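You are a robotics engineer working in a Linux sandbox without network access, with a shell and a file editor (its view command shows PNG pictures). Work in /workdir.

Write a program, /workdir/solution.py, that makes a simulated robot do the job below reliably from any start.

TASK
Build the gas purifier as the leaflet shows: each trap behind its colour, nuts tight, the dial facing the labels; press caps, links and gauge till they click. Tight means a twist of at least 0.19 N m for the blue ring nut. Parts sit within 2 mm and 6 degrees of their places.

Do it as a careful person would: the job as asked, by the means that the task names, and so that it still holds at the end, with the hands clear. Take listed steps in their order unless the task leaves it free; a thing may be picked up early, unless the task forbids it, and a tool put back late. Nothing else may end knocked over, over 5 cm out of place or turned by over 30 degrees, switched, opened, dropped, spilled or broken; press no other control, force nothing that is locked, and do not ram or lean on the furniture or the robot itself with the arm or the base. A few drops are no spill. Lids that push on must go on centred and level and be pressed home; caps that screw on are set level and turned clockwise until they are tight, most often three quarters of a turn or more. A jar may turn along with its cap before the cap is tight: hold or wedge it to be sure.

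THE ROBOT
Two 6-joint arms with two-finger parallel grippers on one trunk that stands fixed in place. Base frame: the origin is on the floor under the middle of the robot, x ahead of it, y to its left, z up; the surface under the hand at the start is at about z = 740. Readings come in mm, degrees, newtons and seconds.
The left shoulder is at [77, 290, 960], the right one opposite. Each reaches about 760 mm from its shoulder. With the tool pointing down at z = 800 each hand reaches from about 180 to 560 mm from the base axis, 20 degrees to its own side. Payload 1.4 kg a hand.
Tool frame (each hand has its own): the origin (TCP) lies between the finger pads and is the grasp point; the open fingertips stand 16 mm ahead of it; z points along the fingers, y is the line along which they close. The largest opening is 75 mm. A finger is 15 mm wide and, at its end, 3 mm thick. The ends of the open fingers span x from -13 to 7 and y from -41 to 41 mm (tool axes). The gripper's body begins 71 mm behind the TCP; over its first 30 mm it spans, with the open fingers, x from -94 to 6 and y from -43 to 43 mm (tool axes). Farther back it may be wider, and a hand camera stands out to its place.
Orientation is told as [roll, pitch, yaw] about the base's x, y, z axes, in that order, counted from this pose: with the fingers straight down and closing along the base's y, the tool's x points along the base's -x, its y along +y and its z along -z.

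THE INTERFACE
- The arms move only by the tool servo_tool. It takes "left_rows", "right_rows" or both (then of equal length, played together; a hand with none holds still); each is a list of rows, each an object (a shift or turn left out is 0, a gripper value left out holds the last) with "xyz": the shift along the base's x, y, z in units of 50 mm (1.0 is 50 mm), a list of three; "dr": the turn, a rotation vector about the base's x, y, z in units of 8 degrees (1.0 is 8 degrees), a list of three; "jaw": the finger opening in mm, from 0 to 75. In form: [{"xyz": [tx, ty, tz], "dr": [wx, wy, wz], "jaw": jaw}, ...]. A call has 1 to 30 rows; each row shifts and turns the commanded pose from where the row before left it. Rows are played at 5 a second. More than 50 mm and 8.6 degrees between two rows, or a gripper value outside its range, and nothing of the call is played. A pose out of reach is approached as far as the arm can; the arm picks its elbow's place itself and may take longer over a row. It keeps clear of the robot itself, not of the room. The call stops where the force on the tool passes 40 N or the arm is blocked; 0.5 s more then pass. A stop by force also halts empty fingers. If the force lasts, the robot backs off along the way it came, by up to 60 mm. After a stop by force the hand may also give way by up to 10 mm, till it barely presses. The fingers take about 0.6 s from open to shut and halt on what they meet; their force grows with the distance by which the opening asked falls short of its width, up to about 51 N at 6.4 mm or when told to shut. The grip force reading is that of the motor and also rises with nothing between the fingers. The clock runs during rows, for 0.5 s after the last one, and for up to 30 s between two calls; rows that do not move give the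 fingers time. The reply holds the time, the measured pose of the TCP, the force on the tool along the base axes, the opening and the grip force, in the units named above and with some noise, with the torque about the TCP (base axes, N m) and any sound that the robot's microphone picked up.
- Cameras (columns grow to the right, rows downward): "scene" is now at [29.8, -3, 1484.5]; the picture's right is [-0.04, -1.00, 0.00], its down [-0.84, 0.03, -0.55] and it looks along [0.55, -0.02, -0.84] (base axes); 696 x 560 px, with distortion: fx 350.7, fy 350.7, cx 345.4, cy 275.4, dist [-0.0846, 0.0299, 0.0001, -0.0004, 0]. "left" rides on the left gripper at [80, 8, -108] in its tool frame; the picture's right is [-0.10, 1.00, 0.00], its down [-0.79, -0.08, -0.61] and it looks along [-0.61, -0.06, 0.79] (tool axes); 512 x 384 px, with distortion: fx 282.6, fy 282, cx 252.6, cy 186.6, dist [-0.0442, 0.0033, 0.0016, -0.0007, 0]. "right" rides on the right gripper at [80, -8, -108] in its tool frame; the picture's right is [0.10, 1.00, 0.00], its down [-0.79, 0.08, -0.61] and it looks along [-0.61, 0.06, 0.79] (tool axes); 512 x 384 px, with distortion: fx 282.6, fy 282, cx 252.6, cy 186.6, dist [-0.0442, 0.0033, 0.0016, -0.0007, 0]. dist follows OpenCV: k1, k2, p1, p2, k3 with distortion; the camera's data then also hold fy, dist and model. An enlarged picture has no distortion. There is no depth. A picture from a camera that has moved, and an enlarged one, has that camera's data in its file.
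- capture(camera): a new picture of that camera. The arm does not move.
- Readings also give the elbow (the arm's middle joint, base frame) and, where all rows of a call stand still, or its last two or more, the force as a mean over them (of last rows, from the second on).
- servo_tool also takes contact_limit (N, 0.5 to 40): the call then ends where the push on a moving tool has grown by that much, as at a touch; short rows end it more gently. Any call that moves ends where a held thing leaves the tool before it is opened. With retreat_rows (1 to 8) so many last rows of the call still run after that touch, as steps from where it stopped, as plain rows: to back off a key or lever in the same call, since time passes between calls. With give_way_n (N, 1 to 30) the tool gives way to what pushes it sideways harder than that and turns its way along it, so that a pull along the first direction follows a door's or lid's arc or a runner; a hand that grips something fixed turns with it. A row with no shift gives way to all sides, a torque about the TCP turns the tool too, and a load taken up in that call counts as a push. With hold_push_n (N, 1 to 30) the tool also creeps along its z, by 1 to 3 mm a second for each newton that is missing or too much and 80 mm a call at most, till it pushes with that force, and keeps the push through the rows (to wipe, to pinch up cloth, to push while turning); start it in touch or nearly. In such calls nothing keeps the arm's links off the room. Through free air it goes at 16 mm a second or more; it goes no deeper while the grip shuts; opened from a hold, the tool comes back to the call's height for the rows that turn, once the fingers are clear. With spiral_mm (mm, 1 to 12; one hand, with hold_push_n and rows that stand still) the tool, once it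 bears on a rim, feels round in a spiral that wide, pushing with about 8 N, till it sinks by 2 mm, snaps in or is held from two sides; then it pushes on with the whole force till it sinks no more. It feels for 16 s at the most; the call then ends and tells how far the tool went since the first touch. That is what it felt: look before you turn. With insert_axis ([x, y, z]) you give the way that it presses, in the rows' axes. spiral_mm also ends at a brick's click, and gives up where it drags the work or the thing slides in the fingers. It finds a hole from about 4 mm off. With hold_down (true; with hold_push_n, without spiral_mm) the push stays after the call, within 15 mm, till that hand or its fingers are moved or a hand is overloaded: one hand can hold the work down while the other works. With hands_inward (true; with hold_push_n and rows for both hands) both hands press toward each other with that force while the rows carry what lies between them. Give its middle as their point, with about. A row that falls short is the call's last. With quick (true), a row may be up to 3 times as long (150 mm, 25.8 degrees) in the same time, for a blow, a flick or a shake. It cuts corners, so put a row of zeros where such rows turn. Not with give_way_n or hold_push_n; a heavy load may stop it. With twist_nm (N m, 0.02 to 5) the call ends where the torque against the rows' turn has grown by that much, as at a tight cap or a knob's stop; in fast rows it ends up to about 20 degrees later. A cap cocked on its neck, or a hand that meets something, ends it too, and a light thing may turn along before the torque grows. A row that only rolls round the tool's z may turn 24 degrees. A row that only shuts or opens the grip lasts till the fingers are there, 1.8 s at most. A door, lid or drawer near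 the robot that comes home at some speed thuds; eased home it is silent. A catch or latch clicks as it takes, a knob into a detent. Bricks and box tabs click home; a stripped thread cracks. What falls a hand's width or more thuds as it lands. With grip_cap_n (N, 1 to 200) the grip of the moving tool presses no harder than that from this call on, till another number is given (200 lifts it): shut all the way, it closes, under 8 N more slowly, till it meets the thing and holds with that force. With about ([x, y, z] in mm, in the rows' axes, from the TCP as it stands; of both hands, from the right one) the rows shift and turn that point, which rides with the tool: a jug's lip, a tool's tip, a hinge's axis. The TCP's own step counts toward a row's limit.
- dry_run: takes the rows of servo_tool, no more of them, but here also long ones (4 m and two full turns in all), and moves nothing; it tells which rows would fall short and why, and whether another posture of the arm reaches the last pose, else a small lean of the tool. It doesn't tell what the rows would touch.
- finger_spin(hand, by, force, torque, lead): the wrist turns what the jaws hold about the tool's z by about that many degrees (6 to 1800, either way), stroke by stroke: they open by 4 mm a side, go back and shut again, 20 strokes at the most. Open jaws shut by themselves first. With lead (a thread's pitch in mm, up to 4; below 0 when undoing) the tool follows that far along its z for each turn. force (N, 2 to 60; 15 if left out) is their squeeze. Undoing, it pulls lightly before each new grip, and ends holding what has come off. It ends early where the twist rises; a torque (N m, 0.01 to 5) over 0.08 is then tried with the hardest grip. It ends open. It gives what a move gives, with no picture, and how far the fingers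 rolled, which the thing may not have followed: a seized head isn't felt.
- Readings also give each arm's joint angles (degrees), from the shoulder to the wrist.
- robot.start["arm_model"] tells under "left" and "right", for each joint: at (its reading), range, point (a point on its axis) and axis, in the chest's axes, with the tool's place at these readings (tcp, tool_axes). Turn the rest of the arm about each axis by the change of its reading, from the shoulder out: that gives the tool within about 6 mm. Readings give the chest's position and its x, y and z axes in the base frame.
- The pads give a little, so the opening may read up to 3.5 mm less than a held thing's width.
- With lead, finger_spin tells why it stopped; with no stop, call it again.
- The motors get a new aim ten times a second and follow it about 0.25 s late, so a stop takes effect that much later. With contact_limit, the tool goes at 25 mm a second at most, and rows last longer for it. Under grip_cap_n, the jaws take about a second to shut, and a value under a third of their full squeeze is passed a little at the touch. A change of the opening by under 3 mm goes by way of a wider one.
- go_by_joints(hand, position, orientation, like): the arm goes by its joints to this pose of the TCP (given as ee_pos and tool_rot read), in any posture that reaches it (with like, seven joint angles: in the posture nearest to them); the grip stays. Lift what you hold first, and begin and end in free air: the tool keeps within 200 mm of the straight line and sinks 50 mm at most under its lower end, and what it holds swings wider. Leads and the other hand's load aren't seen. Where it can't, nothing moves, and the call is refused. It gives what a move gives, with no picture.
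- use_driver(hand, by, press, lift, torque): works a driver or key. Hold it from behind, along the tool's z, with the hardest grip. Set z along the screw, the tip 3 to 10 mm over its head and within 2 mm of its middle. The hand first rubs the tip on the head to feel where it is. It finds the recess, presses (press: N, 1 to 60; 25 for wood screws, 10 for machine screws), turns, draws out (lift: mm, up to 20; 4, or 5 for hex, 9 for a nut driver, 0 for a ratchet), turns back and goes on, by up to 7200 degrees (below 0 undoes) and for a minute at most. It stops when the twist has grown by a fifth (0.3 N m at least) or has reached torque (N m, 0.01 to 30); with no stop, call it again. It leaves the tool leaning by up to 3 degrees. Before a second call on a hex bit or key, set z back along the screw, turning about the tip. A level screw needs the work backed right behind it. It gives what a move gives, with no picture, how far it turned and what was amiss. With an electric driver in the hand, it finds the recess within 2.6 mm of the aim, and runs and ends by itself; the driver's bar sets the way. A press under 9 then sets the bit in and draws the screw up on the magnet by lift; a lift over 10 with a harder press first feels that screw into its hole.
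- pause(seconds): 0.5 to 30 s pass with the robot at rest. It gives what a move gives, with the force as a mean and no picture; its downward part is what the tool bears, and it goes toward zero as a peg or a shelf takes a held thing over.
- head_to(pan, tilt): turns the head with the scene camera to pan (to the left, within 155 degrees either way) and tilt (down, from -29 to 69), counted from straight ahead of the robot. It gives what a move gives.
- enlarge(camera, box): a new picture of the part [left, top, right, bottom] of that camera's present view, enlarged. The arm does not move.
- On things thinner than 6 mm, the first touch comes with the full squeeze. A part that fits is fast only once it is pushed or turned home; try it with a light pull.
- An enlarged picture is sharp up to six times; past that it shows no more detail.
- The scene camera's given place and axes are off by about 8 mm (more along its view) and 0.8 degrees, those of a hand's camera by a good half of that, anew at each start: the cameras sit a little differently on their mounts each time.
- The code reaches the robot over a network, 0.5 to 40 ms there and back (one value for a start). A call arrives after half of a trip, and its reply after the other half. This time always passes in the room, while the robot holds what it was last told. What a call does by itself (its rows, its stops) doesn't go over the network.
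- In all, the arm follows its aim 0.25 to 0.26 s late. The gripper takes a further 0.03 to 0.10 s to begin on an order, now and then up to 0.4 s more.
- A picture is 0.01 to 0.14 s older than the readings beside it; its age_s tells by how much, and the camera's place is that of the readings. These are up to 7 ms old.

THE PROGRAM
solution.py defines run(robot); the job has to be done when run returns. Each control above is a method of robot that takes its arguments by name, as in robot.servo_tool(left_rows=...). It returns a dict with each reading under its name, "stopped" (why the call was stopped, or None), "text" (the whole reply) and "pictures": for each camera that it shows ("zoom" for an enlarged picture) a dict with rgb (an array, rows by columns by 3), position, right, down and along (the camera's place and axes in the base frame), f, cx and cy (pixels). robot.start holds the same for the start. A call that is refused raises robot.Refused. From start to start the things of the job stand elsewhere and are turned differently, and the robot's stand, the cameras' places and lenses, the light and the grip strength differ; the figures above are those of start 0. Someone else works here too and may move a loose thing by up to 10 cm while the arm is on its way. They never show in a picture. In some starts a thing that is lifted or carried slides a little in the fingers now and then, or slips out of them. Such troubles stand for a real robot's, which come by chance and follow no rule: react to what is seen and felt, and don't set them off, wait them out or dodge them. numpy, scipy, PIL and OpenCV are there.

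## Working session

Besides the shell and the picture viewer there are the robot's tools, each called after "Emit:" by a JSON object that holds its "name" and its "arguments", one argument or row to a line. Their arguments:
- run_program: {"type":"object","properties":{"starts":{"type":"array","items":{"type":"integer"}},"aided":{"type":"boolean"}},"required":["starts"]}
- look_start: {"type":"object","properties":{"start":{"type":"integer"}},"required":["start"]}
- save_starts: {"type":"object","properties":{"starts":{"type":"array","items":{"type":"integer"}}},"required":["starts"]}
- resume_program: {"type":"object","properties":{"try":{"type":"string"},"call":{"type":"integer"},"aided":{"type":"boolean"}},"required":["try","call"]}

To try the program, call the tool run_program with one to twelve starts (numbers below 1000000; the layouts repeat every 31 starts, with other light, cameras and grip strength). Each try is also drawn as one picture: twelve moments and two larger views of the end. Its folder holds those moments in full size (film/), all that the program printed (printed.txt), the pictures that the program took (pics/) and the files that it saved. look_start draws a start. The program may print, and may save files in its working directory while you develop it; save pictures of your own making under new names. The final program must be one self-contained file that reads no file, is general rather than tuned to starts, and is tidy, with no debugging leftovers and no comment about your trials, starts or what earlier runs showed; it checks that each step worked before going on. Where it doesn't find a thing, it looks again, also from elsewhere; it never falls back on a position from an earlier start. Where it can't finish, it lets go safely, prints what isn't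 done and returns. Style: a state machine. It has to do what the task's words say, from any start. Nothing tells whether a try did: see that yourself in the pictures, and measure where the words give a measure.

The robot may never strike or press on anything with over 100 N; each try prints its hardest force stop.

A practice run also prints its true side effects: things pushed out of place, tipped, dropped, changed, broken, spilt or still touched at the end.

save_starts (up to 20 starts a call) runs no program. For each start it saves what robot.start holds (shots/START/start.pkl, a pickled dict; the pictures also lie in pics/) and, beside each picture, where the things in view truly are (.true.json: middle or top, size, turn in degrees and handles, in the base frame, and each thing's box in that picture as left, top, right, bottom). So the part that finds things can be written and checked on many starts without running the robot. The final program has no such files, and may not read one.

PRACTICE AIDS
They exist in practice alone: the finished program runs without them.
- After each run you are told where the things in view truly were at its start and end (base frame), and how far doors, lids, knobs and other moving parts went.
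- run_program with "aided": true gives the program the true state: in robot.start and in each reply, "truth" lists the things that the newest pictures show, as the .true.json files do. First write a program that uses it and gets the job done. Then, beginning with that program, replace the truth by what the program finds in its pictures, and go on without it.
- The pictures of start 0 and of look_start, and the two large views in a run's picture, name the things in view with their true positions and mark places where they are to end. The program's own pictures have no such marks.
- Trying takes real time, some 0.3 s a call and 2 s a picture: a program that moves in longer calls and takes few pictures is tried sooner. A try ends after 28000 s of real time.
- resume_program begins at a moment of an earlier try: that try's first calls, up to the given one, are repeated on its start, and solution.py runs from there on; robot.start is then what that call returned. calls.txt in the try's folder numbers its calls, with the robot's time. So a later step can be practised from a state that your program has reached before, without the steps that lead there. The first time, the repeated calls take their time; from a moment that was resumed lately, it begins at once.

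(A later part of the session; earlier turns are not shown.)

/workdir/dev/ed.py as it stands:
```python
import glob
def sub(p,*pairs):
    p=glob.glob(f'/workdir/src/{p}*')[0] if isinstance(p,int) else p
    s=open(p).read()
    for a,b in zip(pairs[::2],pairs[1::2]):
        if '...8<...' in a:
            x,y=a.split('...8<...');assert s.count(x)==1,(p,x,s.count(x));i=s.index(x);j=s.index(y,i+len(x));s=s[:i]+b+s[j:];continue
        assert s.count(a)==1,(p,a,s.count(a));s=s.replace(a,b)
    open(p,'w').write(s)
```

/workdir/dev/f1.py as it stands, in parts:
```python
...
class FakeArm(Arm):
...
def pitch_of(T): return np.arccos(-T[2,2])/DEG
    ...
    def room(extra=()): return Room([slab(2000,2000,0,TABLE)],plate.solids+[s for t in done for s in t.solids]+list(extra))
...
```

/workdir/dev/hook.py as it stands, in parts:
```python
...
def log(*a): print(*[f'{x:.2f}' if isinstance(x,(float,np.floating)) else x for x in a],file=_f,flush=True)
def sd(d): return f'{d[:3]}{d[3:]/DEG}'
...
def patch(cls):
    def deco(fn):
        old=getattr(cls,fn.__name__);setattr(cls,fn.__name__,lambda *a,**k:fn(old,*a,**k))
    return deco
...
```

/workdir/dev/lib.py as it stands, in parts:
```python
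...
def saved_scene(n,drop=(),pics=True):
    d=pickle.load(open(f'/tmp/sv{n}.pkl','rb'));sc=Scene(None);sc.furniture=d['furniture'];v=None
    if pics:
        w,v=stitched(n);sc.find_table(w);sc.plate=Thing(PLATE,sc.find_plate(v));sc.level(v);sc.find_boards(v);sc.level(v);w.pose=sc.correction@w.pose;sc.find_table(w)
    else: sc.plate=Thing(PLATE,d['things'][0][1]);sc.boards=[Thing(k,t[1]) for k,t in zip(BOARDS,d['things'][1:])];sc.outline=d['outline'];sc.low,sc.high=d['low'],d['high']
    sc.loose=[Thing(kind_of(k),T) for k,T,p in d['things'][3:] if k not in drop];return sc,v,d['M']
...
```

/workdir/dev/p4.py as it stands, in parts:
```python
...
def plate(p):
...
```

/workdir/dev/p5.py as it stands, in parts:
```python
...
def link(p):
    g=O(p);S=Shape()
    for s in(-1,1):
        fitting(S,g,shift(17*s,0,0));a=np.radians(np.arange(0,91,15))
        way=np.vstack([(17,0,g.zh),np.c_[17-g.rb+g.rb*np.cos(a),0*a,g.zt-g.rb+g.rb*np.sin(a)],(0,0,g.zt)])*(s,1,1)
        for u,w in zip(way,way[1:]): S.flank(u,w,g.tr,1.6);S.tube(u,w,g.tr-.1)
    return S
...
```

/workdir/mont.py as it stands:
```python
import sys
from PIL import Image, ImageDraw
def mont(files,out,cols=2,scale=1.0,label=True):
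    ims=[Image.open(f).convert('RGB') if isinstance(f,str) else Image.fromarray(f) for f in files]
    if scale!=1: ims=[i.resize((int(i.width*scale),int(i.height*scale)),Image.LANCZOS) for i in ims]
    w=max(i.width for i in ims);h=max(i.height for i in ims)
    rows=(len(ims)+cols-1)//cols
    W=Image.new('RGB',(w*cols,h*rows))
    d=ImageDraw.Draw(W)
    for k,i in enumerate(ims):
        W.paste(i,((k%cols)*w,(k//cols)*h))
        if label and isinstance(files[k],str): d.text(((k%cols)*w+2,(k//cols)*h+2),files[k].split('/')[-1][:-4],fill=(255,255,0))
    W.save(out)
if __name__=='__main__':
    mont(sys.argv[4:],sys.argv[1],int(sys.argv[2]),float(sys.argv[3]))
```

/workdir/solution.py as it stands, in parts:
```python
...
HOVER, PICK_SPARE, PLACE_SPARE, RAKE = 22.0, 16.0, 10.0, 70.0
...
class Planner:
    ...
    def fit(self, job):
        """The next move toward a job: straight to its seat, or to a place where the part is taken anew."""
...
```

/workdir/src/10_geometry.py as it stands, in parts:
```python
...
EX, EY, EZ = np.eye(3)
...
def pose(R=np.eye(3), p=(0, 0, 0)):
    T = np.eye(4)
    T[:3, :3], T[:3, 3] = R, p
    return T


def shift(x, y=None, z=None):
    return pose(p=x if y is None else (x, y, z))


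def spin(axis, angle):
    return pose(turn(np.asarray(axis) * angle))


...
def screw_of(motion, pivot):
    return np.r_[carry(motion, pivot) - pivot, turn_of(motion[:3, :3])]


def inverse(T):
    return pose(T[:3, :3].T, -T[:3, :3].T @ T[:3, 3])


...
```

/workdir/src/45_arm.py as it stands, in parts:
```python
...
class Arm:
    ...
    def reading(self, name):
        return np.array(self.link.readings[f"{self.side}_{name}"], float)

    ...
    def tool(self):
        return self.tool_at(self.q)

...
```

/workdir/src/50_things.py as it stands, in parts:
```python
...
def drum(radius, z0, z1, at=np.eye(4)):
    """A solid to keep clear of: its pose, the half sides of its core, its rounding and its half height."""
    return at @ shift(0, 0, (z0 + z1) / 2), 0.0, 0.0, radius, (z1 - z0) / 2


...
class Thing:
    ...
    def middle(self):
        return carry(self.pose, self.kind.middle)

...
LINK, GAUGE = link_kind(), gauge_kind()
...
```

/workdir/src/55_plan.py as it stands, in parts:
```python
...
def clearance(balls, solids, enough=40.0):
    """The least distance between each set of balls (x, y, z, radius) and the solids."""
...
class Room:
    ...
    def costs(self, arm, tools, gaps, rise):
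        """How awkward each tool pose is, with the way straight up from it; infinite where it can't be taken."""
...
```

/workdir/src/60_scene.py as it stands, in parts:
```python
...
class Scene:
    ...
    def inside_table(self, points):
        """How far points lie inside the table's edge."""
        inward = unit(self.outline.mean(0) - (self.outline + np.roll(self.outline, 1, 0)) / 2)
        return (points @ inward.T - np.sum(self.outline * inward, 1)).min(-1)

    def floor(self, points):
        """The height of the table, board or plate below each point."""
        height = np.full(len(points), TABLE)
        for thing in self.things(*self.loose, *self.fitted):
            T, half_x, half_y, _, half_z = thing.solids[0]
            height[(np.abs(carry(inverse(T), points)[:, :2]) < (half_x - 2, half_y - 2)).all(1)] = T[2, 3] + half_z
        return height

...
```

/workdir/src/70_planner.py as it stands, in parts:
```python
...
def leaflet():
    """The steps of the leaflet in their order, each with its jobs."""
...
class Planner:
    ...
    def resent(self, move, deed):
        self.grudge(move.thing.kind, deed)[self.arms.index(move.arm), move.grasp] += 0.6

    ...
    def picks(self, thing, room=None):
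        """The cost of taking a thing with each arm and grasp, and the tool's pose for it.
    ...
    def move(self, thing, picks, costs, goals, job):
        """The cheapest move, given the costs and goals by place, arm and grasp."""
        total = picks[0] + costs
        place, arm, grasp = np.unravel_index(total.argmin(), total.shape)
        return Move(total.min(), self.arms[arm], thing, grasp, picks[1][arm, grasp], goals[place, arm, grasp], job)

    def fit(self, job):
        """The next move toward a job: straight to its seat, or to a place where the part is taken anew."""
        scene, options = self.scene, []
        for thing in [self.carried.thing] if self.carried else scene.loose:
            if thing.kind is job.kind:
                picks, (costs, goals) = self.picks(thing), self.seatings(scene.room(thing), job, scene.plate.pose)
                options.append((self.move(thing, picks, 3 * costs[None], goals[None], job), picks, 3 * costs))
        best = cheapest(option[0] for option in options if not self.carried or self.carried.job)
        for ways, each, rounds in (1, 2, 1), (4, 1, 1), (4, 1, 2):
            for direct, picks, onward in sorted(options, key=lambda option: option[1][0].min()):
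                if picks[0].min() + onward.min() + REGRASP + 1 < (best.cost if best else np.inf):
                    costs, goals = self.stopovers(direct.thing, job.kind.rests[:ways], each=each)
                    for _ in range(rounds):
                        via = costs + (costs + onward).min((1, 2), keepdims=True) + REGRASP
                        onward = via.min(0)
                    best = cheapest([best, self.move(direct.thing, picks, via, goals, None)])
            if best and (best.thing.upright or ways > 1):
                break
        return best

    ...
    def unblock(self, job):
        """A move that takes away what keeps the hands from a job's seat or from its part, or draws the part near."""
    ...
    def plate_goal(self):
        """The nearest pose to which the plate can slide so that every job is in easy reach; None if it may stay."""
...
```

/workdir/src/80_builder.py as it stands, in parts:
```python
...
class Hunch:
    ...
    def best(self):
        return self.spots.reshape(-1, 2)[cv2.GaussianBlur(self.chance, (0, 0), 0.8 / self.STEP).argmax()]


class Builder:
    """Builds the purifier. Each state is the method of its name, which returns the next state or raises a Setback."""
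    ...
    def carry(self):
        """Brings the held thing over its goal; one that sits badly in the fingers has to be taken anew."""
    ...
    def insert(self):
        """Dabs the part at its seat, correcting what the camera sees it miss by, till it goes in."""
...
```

```bash
cd /workdir/dev && cat > f6.py <<'E'
from lib import *
from f1 import arms,pitch_of
import time
def one(n):
    rng=np.random.default_rng(n);sc,_,_=saved_scene(n%31,pics=False);pl=Planner(sc,arms);out=f'{n}:'
    goal=pl.plate_goal()
    if goal is not None: sc.plate.pose=goal
    spots=[t.middle for t in sc.loose];steps=leaflet();sc.fitted=[Thing(j.kind,sc.plate.pose@j.seat) for s in steps[:5] for j in s];t0=time.process_time()
    for job in steps[5]+steps[6]:
        kind=job.kind;sc.loose=[]
        while 1:
            R=spin(EZ,rng.uniform(0,7))@kind.rests[rng.integers(1,len(kind.rests))];p=spots[rng.integers(len(spots))]+rng.normal(0,10,3)
            T=shift(p[0],p[1],0)@R;f=sc.floor(carry(T,kind.corners));t=Thing(kind,shift(0,0,f.max()-carry(T,kind.corners)[:,2].min())@T)
            if not np.ptp(f) and clearance(np.insert(t.corners,3,0,1),sc.room().solids)>3 and sc.inside_table(t.middle)>10: break
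        sc.loose=[t];out+=f' |{kind.name[0]}{t.middle[:2].round().astype(int)}';pl.grudges={};pl.shunned=[]
        for k in range(7):
            m=pl.fit(job) or pl.unblock(job)
            if not m: out+=f' FAIL{pl.picks(t)[0].min():.0f}';break
            G=kind.grasps[m.grasp];out+=' RAKE' if m.rakes else f' {m.arm.side[0].upper()}{pitch_of(m.tool):.0f}>{pitch_of(m.goal@G):.0f}'+(f'({m.cost:.0f})' if m.job else '~' if m.goal[2,2]>.99 else '/' if abs(m.goal[2,2]-.2)<.02 else '_')
            t.pose=m.goal
            if m.job: break
            pl.resent(m,'put');pl.shunned.append(drum(10,-50,50,shift(m.goal[:3,3])))
        else: out+=' FAILLOOP'
        sc.fitted.append(Thing(kind,sc.plate.pose@job.seat))
    return out+f' {time.process_time()-t0:.0f}s'
if __name__=='__main__':
    import multiprocessing as mp
    with mp.Pool(2) as p:
        for o in p.imap(one,[int(a) for a in sys.argv[1:]] or range(31)): print(o,flush=True)
E
time python3 f6.py
```

```text
0: |l[ 442 -378] R12>12/ R34>44~ L20>20(3) |l[369  44] R12>12/ R40>38~ R20>20(3) |g[ 401 -463] R5>5_ L50>15(5) 16s
1: |l[610 335] L30>6/ L40>38~ L20>20(3) |l[580 555] L44>49/ L40>38~ L20>20(3) |g[482 337] FAIL0 14s
2: |l[ 537 -114] R0>24/ R30>48~ L20>20(3) |l[297 207] L12>12/ L40>38~ L20>20(3) |g[ 577 -419] R36>55~ L38>38(5) 14s
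3: |l[476 379] L9>32/ R24>54~ R20>20(3) |l[ 471 -148] R12>12/ R34>44~ R25>25(3) |g[558 448] L5>5_ L21>44(5) 13s
4: |l[ 669 -139] FAILinf |l[571 326] L9>32/ R34>44~ R20>20(3) |g[335 458] L37>28(6) 10s
5: |l[ 354 -273] R12>12/ R34>44~ L20>20(3) |l[ 563 -193] R10>34/ R34>44~ R20>20(3) |g[ 737 -291] RAKE RAKE RAKE RAKE RAKE FAIL3 16s
6: |l[341 228] L32>8/ L40>38~ L20>20(3) |l[ 430 -253] R12>12/ R30>48~ L20>20(3) |g[353 529] L17>49(6) 13s
7: |l[401 341] L8>25/ R34>44~ R20>20(3) |l[239 341] L0>24/ R40>38~ R20>20(3) |g[ 369 -182] R17>48~ R24>24(4) 15s
8: |l[377 -76] R12>12/ R34>44~ L20>20(3) |l[375 -75] R12>12/ R34>44~ L20>20(3) |g[ 703 -342] RAKE RAKE RAKE RAKE RAKE R36>54(8) 14s
9: |l[ 322 -308] R12>12/ R30>48~ L20>20(3) |l[ 650 -152] R38>44/ L40>38~ L20>20(3) |g[ 317 -325] R36>55~ L24>24(4) 16s
10: |l[ 399 -372] R12>12/ R30>48~ R0>0(5) |l[ 399 -378] R12>12/ R30>48~ R8>8(5) |g[488 234] L28>63~ R15>15(3) 14s
11: |l[ 498 -370] R9>32/ L40>38~ L25>25(3) |l[ 416 -299] R9>32/ L30>48~ L20>20(3) |g[ 540 -504] R42>48~ L28>28(7) 13s
12: |l[ 646 -319] R31>31_ L12>12/ L34>44~ L20>20(3) |l[ 632 -342] R31>31_ L12>12/ L34>44~ R20>20(3) |g[ 329 -400] R42>48~ L15>15(3) 19s
13: |l[ 631 -494] R31>38/ R34>44~ R20>20(3) |l[612 186] L31>38/ L34>44~ R20>20(3) |g[541 281] L7>7_ L21>44(5) 15s
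14: |l[280  77] R12>12/ R34>44~ L20>20(3) |l[ 414 -217] R12>12/ R34>44~ L20>20(3) |g[440 307] L36>55~ L15>15(3) 13s
15: |l[386 363] L12>12/ L34>44~ R20>20(3) |l[ 596 -374] R15>28/ R34>44~ L20>20(3) |g[ 579 -338] R20>20_ R42>48(7) 16s
16: |l[348 146] R32>8/ R34>44~ L20>20(3) |l[463 293] L30>6/ L34>44~ R20>20(3) |g[ 476 -223] R11>54~ L24>24(3) 12s
17: |l[ 712 -493] RAKE R38>44/ R40>38~ R20>20(3) |l[ 439 -162] R12>12/ R34>44~ R20>20(3) |g[ 441 -186] R36>54(8) 12s
18: |l[440 487] L30>6/ L40>38~ L20>20(3) |l[781 -44] FAILinf |g[626 311] L25>25_ L50>15(5) 9s
19: |l[ 410 -345] R12>12/ R30>48~ L25>25(3) |l[ 387 -275] R12>12/ R34>44~ R20>20(3) |g[ 670 -459] RAKE RAKE RAKE RAKE RAKE FAILinf 10s
20: |l[417 267] L12>12/ L34>44~ R20>20(3) |l[388 -92] R12>12/ R34>44~ R20>20(3) |g[ 315 -508] R11>54~ L24>24(3) 13s
21: |l[ 443 -238] R12>12/ R34>44~ R8>8(6) |l[ 544 -422] R12>12/ R34>44~ L0>0(5) |g[ 506 -200] R0>0_ R42>48~ R15>15(4) 20s
22: |l[ 348 -372] R8>25/ L40>38~ L20>20(3) |l[263 338] L12>12/ L34>44~ L20>20(3) |g[395 233] L37>28~ L31>31(4) 13s
23: |l[ 354 -457] R12>12/ R34>44~ L25>25(3) |l[ 461 -443] R12>12/ R34>44~ R20>20(3) |g[ 340 -452] R36>54(8) 12s
24: |l[577 283] L32>8/ L40>38~ L25>25(3) |l[ 517 -177] R9>32/ R34>44~ L20>20(3) |g[635 288] L25>25_ L27>38~ L44>44(7) 16s
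25: |l[ 628 -514] R31>31_ R12>12/ R40>38~ R20>20(3) |l[ 699 -390] RAKE RAKE RAKE RAKE RAKE R12>12/ R34>44~ FAILLOOP |g[ 475 -365] R3>62~ R24>24(4) 16s
26: |l[ 445 -163] R12>12/ R34>44~ L20>20(3) |l[704 -20] FAILinf |g[412 -54] R37>28~ L24>24(3) 10s
27: |l[ 493 -248] R12>12/ R34>44~ L25>25(3) |l[ 499 -375] R12>12/ R40>38~ R20>20(3) |g[545 293] L42>48~ L24>24(4) 11s
28: |l[386 237] L12>12/ L30>48~ L20>20(3) |l[ 456 -414] R12>12/ R40>38~ R20>20(3) |g[ 618 -410] R42>48~ R0>0~ L24>24(3) 15s
29: |l[544 417] L9>32/ R24>54~ R20>20(3) |l[340 371] L0>24/ R40>38~ R25>25(3) |g[557 -56] R25>25_ R50>15(5) 16s
30: |l[454 458] L9>32/ R34>44~ L20>20(3) |l[426 221] L12>12/ L34>44~ R20>20(3) |g[429 471] L50>15(5) 10s
real	4m5.478s
user	8m1.547s
sys	0m1.670s
```

```bash
cd /workdir && PYTHONPATH=dev python3 - <<'E'
from ed import sub
sub(70,'for ways, each, rounds in (1, 2, 1), (4, 1, 1), (4, 1, 2):','for ways, each in (1, 2), (4, 1):',
'''                    for _ in range(rounds):''','''                    for _ in range(4):''','onward = via.min(0)','onward = np.minimum(onward, via.min(0))',
'if best and (best.thing.upright or ways > 1):','if best and best.thing.upright:')
E
cd dev && python3 f6.py 1 28 && cat > x_fit.py <<'E'
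STOP=lambda b:b.setbacks>4 or b.link.readings['time']>900
_N['again']=0;_N['towers']=0;_choose=Builder.choose
@patch(Scene)
def room(old,s,*w):
    r=old(s,*w)
    if _N['towers']: r.solids=r.solids+[x for st in leaflet()[2:5] for j in st for x in Thing(j.kind,s.plate.pose@j.seat).solids]
    return r
@patch(Builder)
def preparation(old,b):
    m=old(b);_N['towers']=b.prepared;return m
def choose(b):
    for job in sum(b.steps[:5],[]): job.done=True
    job=b.steps[6][0]
    if job.done and _N['again']<5:
        _N['again']+=1;t=job.thing;b.scene.fitted.remove(t);b.scene.loose.append(t);t.examined=True;job.thing,job.done=None,False
        GAUGE.costs[b.move.grasp]+=3
        if _N['again']==1: GAUGE.costs[GAUGE.widths<30]+=1.5
    return _choose(b)
Builder.choose=choose
@patch(Arm)
def play(old,a,*x,**k):
    old(a,*x,**k);b=_N.get('b')
    if _N['state'] in('release','press'): log('    r',_N['state'],sd(screw_of(a.tool@b.grip@inverse(b.move.goal),a.tool[:3,3])),a.gap,a.reading('ft_force'),a.reading('moment')*10)
E
cd .. && ./mk "$(cat dev/x_fit.py)"
```

```text
1: |l[610 335] L30>6/ L40>38~ L20>20(3) |l[580 555] L31>31_ R12>12/ R34>44~ L20>20(3) |g[482 337] FAIL0 14s
28: |l[386 237] L12>12/ L30>48~ L20>20(3) |l[ 456 -414] R12>12/ R34>44~ R20>20(3) |g[ 618 -410] R42>48~ R0>0~ L24>24(3) 14s
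```

```bash
cd /workdir/dev && sed -e "s/if not m: out+=f' FAIL/if not m: print(t.pose[2].round(2),pl.seatings(sc.room(t),job,sc.plate.pose)[0].min(),pl.seatings(sc.room(t,*sc.fitted),job,sc.plate.pose)[0].min(),sc.plate.pose.round(1),[np.isfinite(pl.stopovers(t,[r])[0]+pl.picks(t)[0]).sum() for r in kind.rests]);out+=f' FAIL/" f6.py > /tmp/f7.py && PYTHONPATH=. python3 /tmp/f7.py 1
```

```text
Traceback (most recent call last):
  File "/tmp/f7.py", line 1, in <module>
    from lib import *
  File "/workdir/dev/lib.py", line 5, in <module>
    for _f in sorted(glob.glob('/workdir/src/[0-9]*.py')): exec(compile(open(_f).read(),_f,'exec'))
                                                           ~~~~^^^^^^^^^^^^^^^^^^^^^^^^^^^^^^^^^^^^
  File "/workdir/src/10_geometry.py", line 8, in <module>
    import cv2
ModuleNotFoundError: No module named 'cv2'
```

```bash
cd /workdir/dev && cp /tmp/f7.py f7.py && python3 f7.py 1
```

```text
1: |l[610 335] L30>6/ L40>38~ L20>20(3) |l[580 555] L31>31_ R12>12/ R34>44~ L20>20(3) |g[482 337] FAIL0 17s
[  0.    1.    0.  760.2] 0.8102734424289804 0.18984109560900544 [[  0.    1.    0.  570.1]
 [ -1.    0.    0.   92.5]
 [  0.    0.    1.  740. ]
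 [  0.    0.    0.    1. ]] [np.int64(0), np.int64(0), np.int64(0), np.int64(0), np.int64(388)]
```

```bash
cd /workdir && sed -i 's/for ways, each in (1, 2), (4, 1):/for rests, each in (job.kind.rests[:1], 2), (job.kind.rests, 1):/; s/self.stopovers(direct.thing, job.kind.rests\[:ways\], each=each)/self.stopovers(direct.thing, rests, each=each)/' src/70_planner.py && cd dev && rm f7.py && python3 f6.py 1 && python3 f2.py && cd .. && ./mk "$(cat dev/x_fit.py)"
```

```text
1: |l[610 335] L30>6/ L40>38~ L20>20(3) |l[580 555] L31>31_ R12>12/ R34>44~ L20>20(3) |g[482 337] L0>0_ L42>48~ L15>15(3) 17s
0 h3.4: Elink 11s
1 h3.5: 10s
2 h3.7: sleL2>2_ sleL8>8(2) gauR49>48~ 14s
3 hinf: Acap DRAGl [-90.   0.   0.] h3.4 13s
4 h3.4: 11s
5 h3.3: sleL38>38(12) 8s
6 h3.5: greL20>18_ greL16>16(1) linR37>36~ 15s
7 h3.5: sleL20>20_ sleR8>8(2) 12s
8 h3.4: 9s
9 h3.7: 11s
10 h6.1: Acap Acap Alink Acap DRAGr [-60.  30.   0.] h3.5 12s
11 h3.5: sleL2>2_ sleR8>8(2) 15s
12 h3.5: 10s
13 h3.4: 8s
14 h3.4: 9s
15 h3.4: oraL18>20_ oraL8>8(0) sleL20>20_ sleL16>16(3) 13s
16 h3.6: gauR44>44~ 10s
17 h3.4: sleL44>44(12) 9s
18 h3.6: Alink Agauge DRAGr [-60.  30.   0.] h3.6 sleR74>74~ capR48>28_ URAKEcapR58>135~ capL24>24(3) linR18>12_ linL20>20(3) 15s
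19 h3.4: 9s
20 h3.6: 9s
21 hinf: Aorange trap Alink Anut DRAGl [-60.  -0.   0.] h3.5 12s
22 h3.5: linR16>28_ linL20>20(3) 15s
23 h3.4: Elink sleL34>58~ sleL62>62~ 12s
24 hinf: Alink DRAGr [ -0.   -60.     0.26] h4.0 sleL49>49(14) nutL49>48(14) capR49>48(11) linR52>52(13) gauR46>46~ 14s
25 h3.4: sleL44>44(12) 7s
26 h3.4: Egauge sleL2>2_ 14s
27 h3.6: sleL49>48(14) sleL2>2_ capR42>36_ capL0>0_ capL46>44(7) gauR54>54~ 12s
28 h3.1: sleL2>2_ sleR8>8(2) 11s
29 hinf: DRAGl [-60. -60.   0.] h3.6 linR24>31_ linR12>12_ linR34>44~ linR20>20(3) 22s
30 h3.5: 9s
```

Emit:
{"name": "run_program", "arguments": {
  "starts": [93,99,111,84,91,108,89,95,109,117],
  "aided": true
}}

```text
start 93: the program ran to its end; ended at 510 s after 519 calls; force stops 0; side effects: none; picture: runs/040_start93/film.png
truly, at the start (base frame, mm): purifier plate middle [530.0, -13.0, 763.0], turned -90.0 degrees; seal disc middle [453.0, 381.0, 757.0], turned -90.0 degrees; orange moisture trap middle [533.0, 229.0, 793.0], turned -90.0 degrees; clear guard sleeve middle [547.0, 471.0, 785.0], turned -13.0 degrees; seal disc middle [453.0, 305.0, 757.0], turned -90.0 degrees; green oxygen trap middle [533.0, 381.0, 793.0], turned -90.0 degrees; clear guard sleeve middle [354.0, 370.0, 785.0], turned 8.0 degrees; seal disc middle [453.0, 229.0, 757.0], turned -90.0 degrees; black hydrocarbon trap middle [533.0, 305.0, 793.0], turned -90.0 degrees; clear guard sleeve middle [359.0, 59.0, 785.0], turned 18.0 degrees; blue ring nut middle [457.0, -229.0, 757.0], turned -90.0 degrees; sleeve cap middle [349.0, -22.0, 747.0], turned -5.0 degrees; blue ring nut middle [457.0, -305.0, 757.0], turned -90.0 degrees; sleeve cap middle [703.0, -288.0, 747.0], turned 160.0 degrees; blue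 ring nut middle [457.0, -381.0, 757.0], turned -90.0 degrees; sleeve cap middle [417.0, -458.0, 747.0], turned -105.0 degrees
truly, at the end (base frame, mm): purifier plate middle [528.0, -13.0, 763.0], turned -90.0 degrees; seal disc middle [453.0, 381.0, 757.0], turned -90.0 degrees; orange moisture trap middle [533.0, 229.0, 793.0], turned -90.0 degrees; clear guard sleeve middle [547.0, 471.0, 785.0], turned -13.0 degrees; seal disc middle [453.0, 305.0, 757.0], turned -90.0 degrees; green oxygen trap middle [533.0, 381.0, 793.0], turned -90.0 degrees; clear guard sleeve middle [354.0, 370.0, 785.0], turned 8.0 degrees; seal disc middle [453.0, 229.0, 757.0], turned -90.0 degrees; black hydrocarbon trap middle [533.0, 305.0, 793.0], turned -90.0 degrees; clear guard sleeve middle [359.0, 59.0, 785.0], turned 18.0 degrees; blue ring nut middle [457.0, -229.0, 757.0], turned -90.0 degrees; sleeve cap middle [349.0, -22.0, 747.0], turned -5.0 degrees; blue ring nut middle [457.0, -305.0, 757.0], turned -90.0 degrees; sleeve cap middle [703.0, -288.0, 747.0], turned 160.0 degrees; blue ring nut middle [457.0, -381.0, 757.0], turned -90.0 degrees; sleeve cap middle [417.0, -458.0, 747.0], turned -105.0 degrees
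The purifier is built.

start 99: the program ran to its end; ended at 467 s after 467 calls; force stops 0; side effects: none; picture: runs/040_start99/film.png
truly, at the start (base frame, mm): purifier plate middle [510.0, 100.0, 763.0], turned -90.0 degrees; seal disc middle [403.0, 481.0, 757.0], turned -90.0 degrees; orange moisture trap middle [483.0, 329.0, 793.0], turned -90.0 degrees; clear guard sleeve middle [318.0, 519.0, 785.0], turned 130.0 degrees; seal disc middle [403.0, 405.0, 757.0], turned -90.0 degrees; green oxygen trap middle [455.0, 586.0, 756.0], turned 21.0 degrees; clear guard sleeve middle [389.0, 563.0, 785.0], turned -163.0 degrees; seal disc middle [403.0, 329.0, 757.0], turned -90.0 degrees; black hydrocarbon trap middle [483.0, 405.0, 793.0], turned -90.0 degrees; clear guard sleeve middle [371.0, 215.0, 785.0], turned 54.0 degrees; blue ring nut middle [407.0, -129.0, 757.0], turned -90.0 degrees; sleeve cap middle [313.0, 91.0, 747.0], turned -1.0 degrees; blue ring nut middle [407.0, -205.0, 757.0], turned -90.0 degrees; sleeve cap middle [643.0, -212.0, 747.0], turned 179.0 degrees; blue ring nut middle [407.0, -281.0, 757.0], turned -90.0 degrees; sleeve cap middle [446.0, -355.0, 747.0], turned 155.0 degrees
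truly, at the end (base frame, mm): purifier plate middle [509.0, 100.0, 763.0], turned -89.0 degrees; seal disc middle [403.0, 481.0, 757.0], turned -90.0 degrees; orange moisture trap middle [483.0, 329.0, 793.0], turned -90.0 degrees; clear guard sleeve middle [318.0, 519.0, 785.0], turned 130.0 degrees; seal disc middle [403.0, 405.0, 757.0], turned -90.0 degrees; green oxygen trap middle [455.0, 586.0, 756.0], turned 21.0 degrees; clear guard sleeve middle [389.0, 563.0, 785.0], turned -163.0 degrees; seal disc middle [403.0, 329.0, 757.0], turned -90.0 degrees; black hydrocarbon trap middle [483.0, 405.0, 793.0], turned -90.0 degrees; clear guard sleeve middle [371.0, 215.0, 785.0], turned 54.0 degrees; blue ring nut middle [407.0, -129.0, 757.0], turned -90.0 degrees; sleeve cap middle [313.0, 91.0, 747.0], turned -1.0 degrees; blue ring nut middle [407.0, -205.0, 757.0], turned -90.0 degrees; sleeve cap middle [643.0, -212.0, 747.0], turned 179.0 degrees; blue ring nut middle [407.0, -281.0, 757.0], turned -90.0 degrees; sleeve cap middle [446.0, -355.0, 747.0], turned 155.0 degrees
The purifier is built.

start 111: the program ran to its end; ended at 591 s after 573 calls; force stops 0; side effects: none; picture: runs/040_start111/film.png
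truly, at the start (base frame, mm): purifier plate middle [593.0, -9.0, 763.0], turned -87.0 degrees; seal disc middle [503.0, 381.0, 757.0], turned -90.0 degrees; orange moisture trap middle [583.0, 229.0, 793.0], turned -90.0 degrees; clear guard sleeve middle [450.0, 465.0, 785.0], turned -150.0 degrees; seal disc middle [503.0, 305.0, 757.0], turned -90.0 degrees; green oxygen trap middle [566.0, 465.0, 785.0], turned 96.0 degrees; clear guard sleeve middle [417.0, 345.0, 785.0], turned -178.0 degrees; seal disc middle [503.0, 229.0, 757.0], turned -90.0 degrees; black hydrocarbon trap middle [583.0, 305.0, 793.0], turned -90.0 degrees; clear guard sleeve middle [750.0, -37.0, 785.0], turned 159.0 degrees; blue ring nut middle [496.0, -220.0, 757.0], turned -90.0 degrees; sleeve cap middle [566.0, -458.0, 747.0], turned -84.0 degrees; blue ring nut middle [496.0, -296.0, 757.0], turned -90.0 degrees; sleeve cap middle [701.0, -292.0, 752.0], turned -102.0 degrees; blue ring nut middle [495.0, -372.0, 757.0], turned -90.0 degrees; sleeve cap middle [758.0, -459.0, 747.0], turned -13.0 degrees
truly, at the end (base frame, mm): purifier plate middle [525.0, 13.0, 763.0], turned -84.0 degrees; seal disc middle [503.0, 381.0, 757.0], turned -90.0 degrees; orange moisture trap middle [583.0, 229.0, 793.0], turned -90.0 degrees; clear guard sleeve middle [450.0, 465.0, 785.0], turned -150.0 degrees; seal disc middle [503.0, 305.0, 757.0], turned -90.0 degrees; green oxygen trap middle [566.0, 465.0, 785.0], turned 96.0 degrees; clear guard sleeve middle [417.0, 345.0, 785.0], turned -178.0 degrees; seal disc middle [503.0, 229.0, 757.0], turned -90.0 degrees; black hydrocarbon trap middle [583.0, 305.0, 793.0], turned -90.0 degrees; clear guard sleeve middle [750.0, -37.0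, 785.0], turned 159.0 degrees; blue ring nut middle [588.0, -223.0, 757.0], turned -91.0 degrees; sleeve cap middle [566.0, -458.0, 747.0], turned -84.0 degrees; blue ring nut middle [496.0, -296.0, 757.0], turned -90.0 degrees; sleeve cap middle [701.0, -292.0, 752.0], turned -102.0 degrees; blue ring nut middle [495.0, -372.0, 757.0], turned -90.0 degrees; sleeve cap middle [758.0, -459.0, 747.0], turned -13.0 degrees
The purifier is built.

start 84: the program ran to its end; ended at 563 s after 527 calls; force stops 0; side effects: none; picture: runs/040_start84/film.png
truly, at the start (base frame, mm): purifier plate middle [430.0, 29.0, 763.0], turned 179.0 degrees; seal disc middle [353.0, 381.0, 757.0], turned -90.0 degrees; orange moisture trap middle [433.0, 229.0, 793.0], turned -90.0 degrees; clear guard sleeve middle [246.0, 184.0, 785.0], turned -102.0 degrees; seal disc middle [353.0, 305.0, 757.0], turned -90.0 degrees; green oxygen trap middle [414.0, 444.0, 785.0], turned -177.0 degrees; clear guard sleeve middle [252.0, 351.0, 785.0], turned -178.0 degrees; seal disc middle [353.0, 229.0, 757.0], turned -90.0 degrees; black hydrocarbon trap middle [433.0, 305.0, 793.0], turned -90.0 degrees; clear guard sleeve middle [341.0, 147.0, 785.0], turned -159.0 degrees; blue ring nut middle [344.0, -220.0, 757.0], turned 24.0 degrees; sleeve cap middle [567.0, -81.0, 747.0], turned 173.0 degrees; blue ring nut middle [357.0, -305.0, 757.0], turned -90.0 degrees; sleeve cap middle [580.0, -283.0, 747.0], turned -99.0 degrees; blue ring nut middle [357.0, -381.0, 757.0], turned -90.0 degrees; sleeve cap middle [532.0, -190.0, 753.0], turned 65.0 degrees
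truly, at the end (base frame, mm): purifier plate middle [428.0, 33.0, 763.0], turned -179.0 degrees; seal disc middle [353.0, 381.0, 757.0], turned -90.0 degrees; orange moisture trap middle [433.0, 229.0, 793.0], turned -90.0 degrees; clear guard sleeve middle [246.0, 184.0, 785.0], turned -102.0 degrees; seal disc middle [353.0, 305.0, 757.0], turned -90.0 degrees; green oxygen trap middle [414.0, 444.0, 785.0], turned -177.0 degrees; clear guard sleeve middle [252.0, 351.0, 785.0], turned -178.0 degrees; seal disc middle [353.0, 229.0, 757.0], turned -90.0 degrees; black hydrocarbon trap middle [433.0, 305.0, 793.0], turned -90.0 degrees; clear guard sleeve middle [341.0, 147.0, 785.0], turned -159.0 degrees; blue ring nut middle [344.0, -220.0, 757.0], turned 24.0 degrees; sleeve cap middle [567.0, -81.0, 747.0], turned 173.0 degrees; blue ring nut middle [357.0, -305.0, 757.0], turned -90.0 degrees; sleeve cap middle [580.0, -283.0, 747.0], turned -99.0 degrees; blue ring nut middle [357.0, -381.0, 757.0], turned -90.0 degrees; sleeve cap middle [533.0, -190.0, 753.0], turned 65.0 degrees
The purifier is built.

start 91: the program ran to its end; ended at 479 s after 442 calls; force stops 0; side effects: none; picture: runs/040_start91/film.png
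truly, at the start (base frame, mm): purifier plate middle [532.0, 133.0, 763.0], turned -16.0 degrees; seal disc middle [453.0, 481.0, 757.0], turned -90.0 degrees; orange moisture trap middle [540.0, 312.0, 793.0], turned 135.0 degrees; clear guard sleeve middle [363.0, 369.0, 785.0], turned 136.0 degrees; seal disc middle [453.0, 405.0, 757.0], turned -90.0 degrees; green oxygen trap middle [530.0, 504.0, 793.0], turned 10.0 degrees; seal disc middle [453.0, 329.0, 757.0], turned -90.0 degrees; black hydrocarbon trap middle [535.0, 434.0, 793.0], turned 110.0 degrees; clear guard sleeve middle [613.0, 329.0, 793.0], turned -90.0 degrees; blue ring nut middle [457.0, -129.0, 757.0], turned -90.0 degrees; sleeve cap middle [667.0, -214.0, 751.0], turned -27.0 degrees; blue ring nut middle [457.0, -205.0, 757.0], turned -90.0 degrees; sleeve cap middle [533.0, -360.0, 747.0], turned 99.0 degrees; blue ring nut middle [457.0, -281.0, 757.0], turned -90.0 degrees; sleeve cap middle [691.0, -301.0, 747.0], turned 171.0 degrees; copper link middle [614.0, -366.0, 760.0], turned 11.0 degrees
truly, at the end (base frame, mm): purifier plate middle [484.0, 80.0, 763.0], turned -10.0 degrees; seal disc middle [453.0, 481.0, 757.0], turned -90.0 degrees; orange moisture trap middle [540.0, 312.0, 793.0], turned 135.0 degrees; clear guard sleeve middle [363.0, 369.0, 785.0], turned 136.0 degrees; seal disc middle [453.0, 405.0, 757.0], turned -90.0 degrees; green oxygen trap middle [530.0, 504.0, 793.0], turned 10.0 degrees; clear guard sleeve middle [613.0, 405.0, 793.0], turned -90.0 degrees; seal disc middle [453.0, 329.0, 757.0], turned -90.0 degrees; black hydrocarbon trap middle [535.0, 434.0, 793.0], turned 110.0 degrees; clear guard sleeve middle [613.0, 329.0, 793.0],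 turned -90.0 degrees; blue ring nut middle [457.0, -129.0, 757.0], turned -90.0 degrees; sleeve cap middle [667.0, -214.0, 751.0], turned -27.0 degrees; blue ring nut middle [457.0, -205.0, 757.0], turned -90.0 degrees; sleeve cap middle [533.0, -360.0, 747.0], turned 99.0 degrees; blue ring nut middle [457.0, -281.0, 757.0], turned -90.0 degrees; sleeve cap middle [691.0, -301.0, 747.0], turned 171.0 degrees
The purifier is built.

start 108: the program ran to its end; ended at 372 s after 380 calls; force stops 0; side effects: none; picture: runs/040_start108/film.png
truly, at the start (base frame, mm): purifier plate middle [460.0, 0.0, 763.0], turned -90.0 degrees; seal disc middle [353.0, 381.0, 757.0], turned -90.0 degrees; orange moisture trap middle [360.0, 143.0, 756.0], turned -5.0 degrees; clear guard sleeve middle [254.0, 359.0, 785.0], turned -117.0 degrees; seal disc middle [353.0, 305.0, 757.0], turned -90.0 degrees; green oxygen trap middle [433.0, 381.0, 793.0], turned -90.0 degrees; clear guard sleeve middle [228.0, 228.0, 759.0], turned -100.0 degrees; seal disc middle [353.0, 229.0, 757.0], turned -90.0 degrees; black hydrocarbon trap middle [433.0, 305.0, 793.0], turned -90.0 degrees; clear guard sleeve middle [320.0, 52.0, 785.0], turned 111.0 degrees; blue ring nut middle [333.0, -198.0, 757.0], turned 97.0 degrees; sleeve cap middle [452.0, -303.0, 755.0], turned -74.0 degrees; blue ring nut middle [335.0, -299.0, 757.0], turned -91.0 degrees; sleeve cap middle [543.0, -281.0, 751.0], turned -47.0 degrees; blue ring nut middle [334.0, -375.0, 757.0], turned -91.0 degrees; sleeve cap middle [301.0, -459.0, 747.0], turned 10.0 degrees
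truly, at the end (base frame, mm): purifier plate middle [459.0, 0.0, 763.0], turned -89.0 degrees; seal disc middle [353.0, 381.0, 757.0], turned -90.0 degrees; orange moisture trap middle [360.0, 143.0, 756.0], turned -5.0 degrees; clear guard sleeve middle [254.0, 359.0, 785.0], turned -117.0 degrees; seal disc middle [353.0, 305.0, 757.0], turned -90.0 degrees; green oxygen trap middle [433.0, 381.0, 793.0], turned -90.0 degrees; clear guard sleeve middle [228.0, 228.0, 759.0], turned -100.0 degrees; seal disc middle [353.0, 229.0, 757.0], turned -90.0 degrees; black hydrocarbon trap middle [433.0, 305.0, 793.0], turned -90.0 degrees; clear guard sleeve middle [320.0, 52.0, 785.0], turned 111.0 degrees; blue ring nut middle [333.0, -198.0, 757.0], turned 97.0 degrees; sleeve cap middle [452.0, -303.0, 755.0], turned -74.0 degrees; blue ring nut middle [335.0, -299.0, 757.0], turned -91.0 degrees; sleeve cap middle [543.0, -281.0, 751.0], turned -47.0 degrees; blue ring nut middle [334.0, -375.0, 757.0], turned -91.0 degrees; sleeve cap middle [301.0, -459.0, 747.0], turned 10.0 degrees
The purifier is built.

start 89: the program ran to its end; ended at 423 s after 398 calls; force stops 0; side effects: none; picture: runs/040_start89/film.png
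truly, at the start (base frame, mm): purifier plate middle [596.0, -16.0, 763.0], turned -88.0 degrees; seal disc middle [503.0, 381.0, 757.0], turned -90.0 degrees; orange moisture trap middle [585.0, 240.0, 793.0], turned -163.0 degrees; clear guard sleeve middle [390.0, 238.0, 759.0], turned 92.0 degrees; seal disc middle [503.0, 305.0, 757.0], turned -90.0 degrees; green oxygen trap middle [583.0, 381.0, 793.0], turned -90.0 degrees; clear guard sleeve middle [432.0, 442.0, 785.0], turned 123.0 degrees; seal disc middle [503.0, 229.0, 757.0], turned -90.0 degrees; black hydrocarbon trap middle [579.0, 323.0, 793.0], turned -149.0 degrees; clear guard sleeve middle [475.0, -51.0, 785.0], turned 179.0 degrees; blue ring nut middle [507.0, -229.0, 757.0], turned -90.0 degrees; sleeve cap middle [710.0, -419.0, 751.0], turned -96.0 degrees; blue ring nut middle [507.0, -305.0, 757.0], turned -90.0 degrees; sleeve cap middle [460.0, -137.0, 747.0], turned -46.0 degrees; blue ring nut middle [507.0, -381.0, 757.0], turned -90.0 degrees; sleeve cap middle [403.0, -256.0, 747.0], turned 90.0 degrees
truly, at the end (base frame, mm): purifier plate middle [595.0, -17.0, 763.0], turned -88.0 degrees; seal disc middle [503.0, 381.0, 757.0], turned -90.0 degrees; orange moisture trap middle [585.0, 240.0, 793.0], turned -163.0 degrees; clear guard sleeve middle [390.0, 238.0, 759.0], turned 92.0 degrees; seal disc middle [503.0, 305.0, 757.0], turned -90.0 degrees; green oxygen trap middle [583.0, 381.0, 793.0], turned -90.0 degrees; clear guard sleeve middle [432.0, 442.0, 785.0], turned 123.0 degrees; seal disc middle [503.0, 229.0, 757.0], turned -90.0 degrees; black hydrocarbon trap middle [579.0, 323.0, 793.0], turned -149.0 degrees; clear guard sleeve middle [475.0, -51.0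, 785.0], turned 179.0 degrees; blue ring nut middle [507.0, -229.0, 757.0], turned -90.0 degrees; sleeve cap middle [710.0, -419.0, 751.0], turned -96.0 degrees; blue ring nut middle [507.0, -305.0, 757.0], turned -90.0 degrees; sleeve cap middle [460.0, -137.0, 747.0], turned -46.0 degrees; blue ring nut middle [507.0, -381.0, 757.0], turned -90.0 degrees; sleeve cap middle [403.0, -256.0, 747.0], turned 90.0 degrees

start 95: the program ran to its end; ended at 931 s after 836 calls; force stops 0; side effects: none; picture: runs/040_start95/film.png
truly, at the start (base frame, mm): purifier plate middle [451.0, 69.0, 763.0], turned -177.0 degrees; seal disc middle [403.0, 431.0, 757.0], turned -90.0 degrees; orange moisture trap middle [483.0, 279.0, 793.0], turned -90.0 degrees; clear guard sleeve middle [279.0, 359.0, 759.0], turned -96.0 degrees; seal disc middle [403.0, 355.0, 757.0], turned -90.0 degrees; green oxygen trap middle [483.0, 431.0, 793.0], turned -90.0 degrees; clear guard sleeve middle [563.0, 355.0, 793.0], turned -90.0 degrees; seal disc middle [403.0, 279.0, 757.0], turned -90.0 degrees; black hydrocarbon trap middle [478.0, 341.0, 793.0], turned 151.0 degrees; clear guard sleeve middle [306.0, 203.0, 785.0], turned 150.0 degrees; blue ring nut middle [409.0, -152.0, 757.0], turned -50.0 degrees; sleeve cap middle [512.0, -96.0, 747.0], turned -59.0 degrees; blue ring nut middle [407.0, -255.0, 757.0], turned -90.0 degrees; sleeve cap middle [670.0, -298.0, 747.0], turned -60.0 degrees; blue ring nut middle [407.0, -331.0, 757.0], turned -90.0 degrees; sleeve cap middle [571.0, -385.0, 751.0], turned -101.0 degrees
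truly, at the end (base frame, mm): purifier plate middle [449.0, 73.0, 763.0], turned -175.0 degrees; seal disc middle [403.0, 431.0, 757.0], turned -90.0 degrees; orange moisture trap middle [483.0, 279.0, 793.0], turned -90.0 degrees; clear guard sleeve middle [279.0, 359.0, 759.0], turned -96.0 degrees; seal disc middle [403.0, 355.0, 757.0], turned -90.0 degrees; green oxygen trap middle [483.0, 431.0, 793.0], turned -90.0 degrees; clear guard sleeve middle [563.0, 355.0, 793.0], turned -90.0 degrees; seal disc middle [403.0, 279.0, 757.0], turned -90.0 degrees; black hydrocarbon trap middle [478.0, 341.0, 793.0], turned 151.0 degrees; clear guard sleeve middle [306.0, 203.0, 785.0], turned 150.0 degrees; blue ring nut middle [409.0, -152.0, 757.0], turned -50.0 degrees; sleeve cap middle [512.0, -96.0, 747.0], turned -59.0 degrees; blue ring nut middle [407.0, -255.0, 757.0], turned -90.0 degrees; sleeve cap middle [670.0, -298.0, 747.0], turned -60.0 degrees; blue ring nut middle [407.0, -331.0, 757.0], turned -90.0 degrees; sleeve cap middle [571.0, -385.0, 751.0], turned -101.0 degrees

start 109: the program ran to its end; ended at 391 s after 388 calls; force stops 0; side effects: none; picture: runs/040_start109/film.png
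truly, at the start (base frame, mm): purifier plate middle [544.0, 30.0, 763.0], turned -87.0 degrees; seal disc middle [453.0, 431.0, 757.0], turned -90.0 degrees; orange moisture trap middle [511.0, 184.0, 772.0], turned 172.0 degrees; clear guard sleeve middle [359.0, 405.0, 785.0], turned 25.0 degrees; seal disc middle [453.0, 355.0, 757.0], turned -90.0 degrees; green oxygen trap middle [533.0, 431.0, 793.0], turned -90.0 degrees; clear guard sleeve middle [351.0, 226.0, 785.0], turned -33.0 degrees; seal disc middle [453.0, 279.0, 757.0], turned -90.0 degrees; black hydrocarbon trap middle [533.0, 355.0, 793.0], turned -90.0 degrees; clear guard sleeve middle [376.0, 151.0, 785.0], turned -129.0 degrees; blue ring nut middle [457.0, -179.0, 757.0], turned -90.0 degrees; sleeve cap middle [407.0, 78.0, 747.0], turned -24.0 degrees; blue ring nut middle [457.0, -255.0, 757.0], turned -90.0 degrees; sleeve cap middle [676.0, -367.0, 747.0], turned -56.0 degrees; blue ring nut middle [457.0, -331.0, 757.0], turned -90.0 degrees; sleeve cap middle [576.0, -417.0, 747.0], turned -65.0 degrees
truly, at the end (base frame, mm): purifier plate middle [544.0, 30.0, 763.0], turned -86.0 degrees; seal disc middle [453.0, 431.0, 757.0], turned -90.0 degrees; orange moisture trap middle [512.0, 192.0, 768.0], turned 174.0 degrees; clear guard sleeve middle [359.0, 405.0, 785.0], turned 25.0 degrees; seal disc middle [453.0, 355.0, 757.0], turned -90.0 degrees; green oxygen trap middle [533.0, 431.0, 793.0], turned -90.0 degrees; clear guard sleeve middle [351.0, 226.0, 785.0], turned -33.0 degrees; seal disc middle [453.0, 279.0, 757.0], turned -90.0 degrees; black hydrocarbon trap middle [533.0, 355.0, 793.0], turned -90.0 degrees; clear guard sleeve middle [376.0, 151.0, 785.0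], turned -129.0 degrees; blue ring nut middle [457.0, -179.0, 757.0], turned -90.0 degrees; sleeve cap middle [407.0, 78.0, 747.0], turned -24.0 degrees; blue ring nut middle [457.0, -255.0, 757.0], turned -90.0 degrees; sleeve cap middle [676.0, -367.0, 747.0], turned -56.0 degrees; blue ring nut middle [457.0, -331.0, 757.0], turned -90.0 degrees; sleeve cap middle [576.0, -417.0, 747.0], turned -65.0 degrees
The purifier is built.

start 117: the program ran to its end; ended at 821 s after 787 calls; force stops 0; side effects: none; picture: runs/040_start117/film.png
truly, at the start (base frame, mm): purifier plate middle [540.0, 69.0, 763.0], turned -171.0 degrees; seal disc middle [503.0, 431.0, 757.0], turned -90.0 degrees; orange moisture trap middle [583.0, 279.0, 793.0], turned -90.0 degrees; clear guard sleeve middle [557.0, 207.0, 785.0], turned 6.0 degrees; seal disc middle [503.0, 355.0, 757.0], turned -90.0 degrees; green oxygen trap middle [583.0, 492.0, 785.0], turned 78.0 degrees; clear guard sleeve middle [413.0, 324.0, 785.0], turned -9.0 degrees; seal disc middle [503.0, 279.0, 757.0], turned -90.0 degrees; black hydrocarbon trap middle [572.0, 350.0, 793.0], turned 16.0 degrees; clear guard sleeve middle [494.0, 210.0, 785.0], turned 171.0 degrees; blue ring nut middle [507.0, -179.0, 757.0], turned -90.0 degrees; sleeve cap middle [625.0, -355.0, 754.0], turned -83.0 degrees; blue ring nut middle [507.0, -255.0, 757.0], turned -90.0 degrees; sleeve cap middle [569.0, -428.0, 747.0], turned 67.0 degrees; blue ring nut middle [507.0, -331.0, 757.0], turned -90.0 degrees; sleeve cap middle [436.0, -266.0, 751.0], turned -72.0 degrees
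truly, at the end (base frame, mm): purifier plate middle [527.0, 32.0, 763.0], turned -153.0 degrees; seal disc middle [503.0, 431.0, 757.0], turned -90.0 degrees; orange moisture trap middle [583.0, 279.0, 793.0], turned -90.0 degrees; clear guard sleeve middle [418.0, 88.0, 785.0], turned -14.0 degrees; seal disc middle [503.0, 355.0, 757.0], turned -90.0 degrees; green oxygen trap middle [583.0, 492.0, 785.0], turned 78.0 degrees; clear guard sleeve middle [413.0, 324.0, 785.0], turned -9.0 degrees; seal disc middle [503.0, 279.0, 757.0], turned -90.0 degrees; black hydrocarbon trap middle [572.0, 350.0, 793.0], turned 16.0 degrees; clear guard sleeve middle [494.0, 210.0, 785.0], turned 171.0 degrees; blue ring nut middle [507.0, -179.0, 757.0], turned -90.0 degrees; sleeve cap middle [625.0, -355.0, 755.0], turned -83.0 degrees; blue ring nut middle [507.0, -255.0, 757.0], turned -90.0 degrees; sleeve cap middle [569.0, -428.0, 747.0], turned 67.0 degrees; blue ring nut middle [507.0, -331.0, 757.0], turned -90.0 degrees; sleeve cap middle [436.0, -266.0, 751.0], turned -72.0 degrees
The purifier is built.
```

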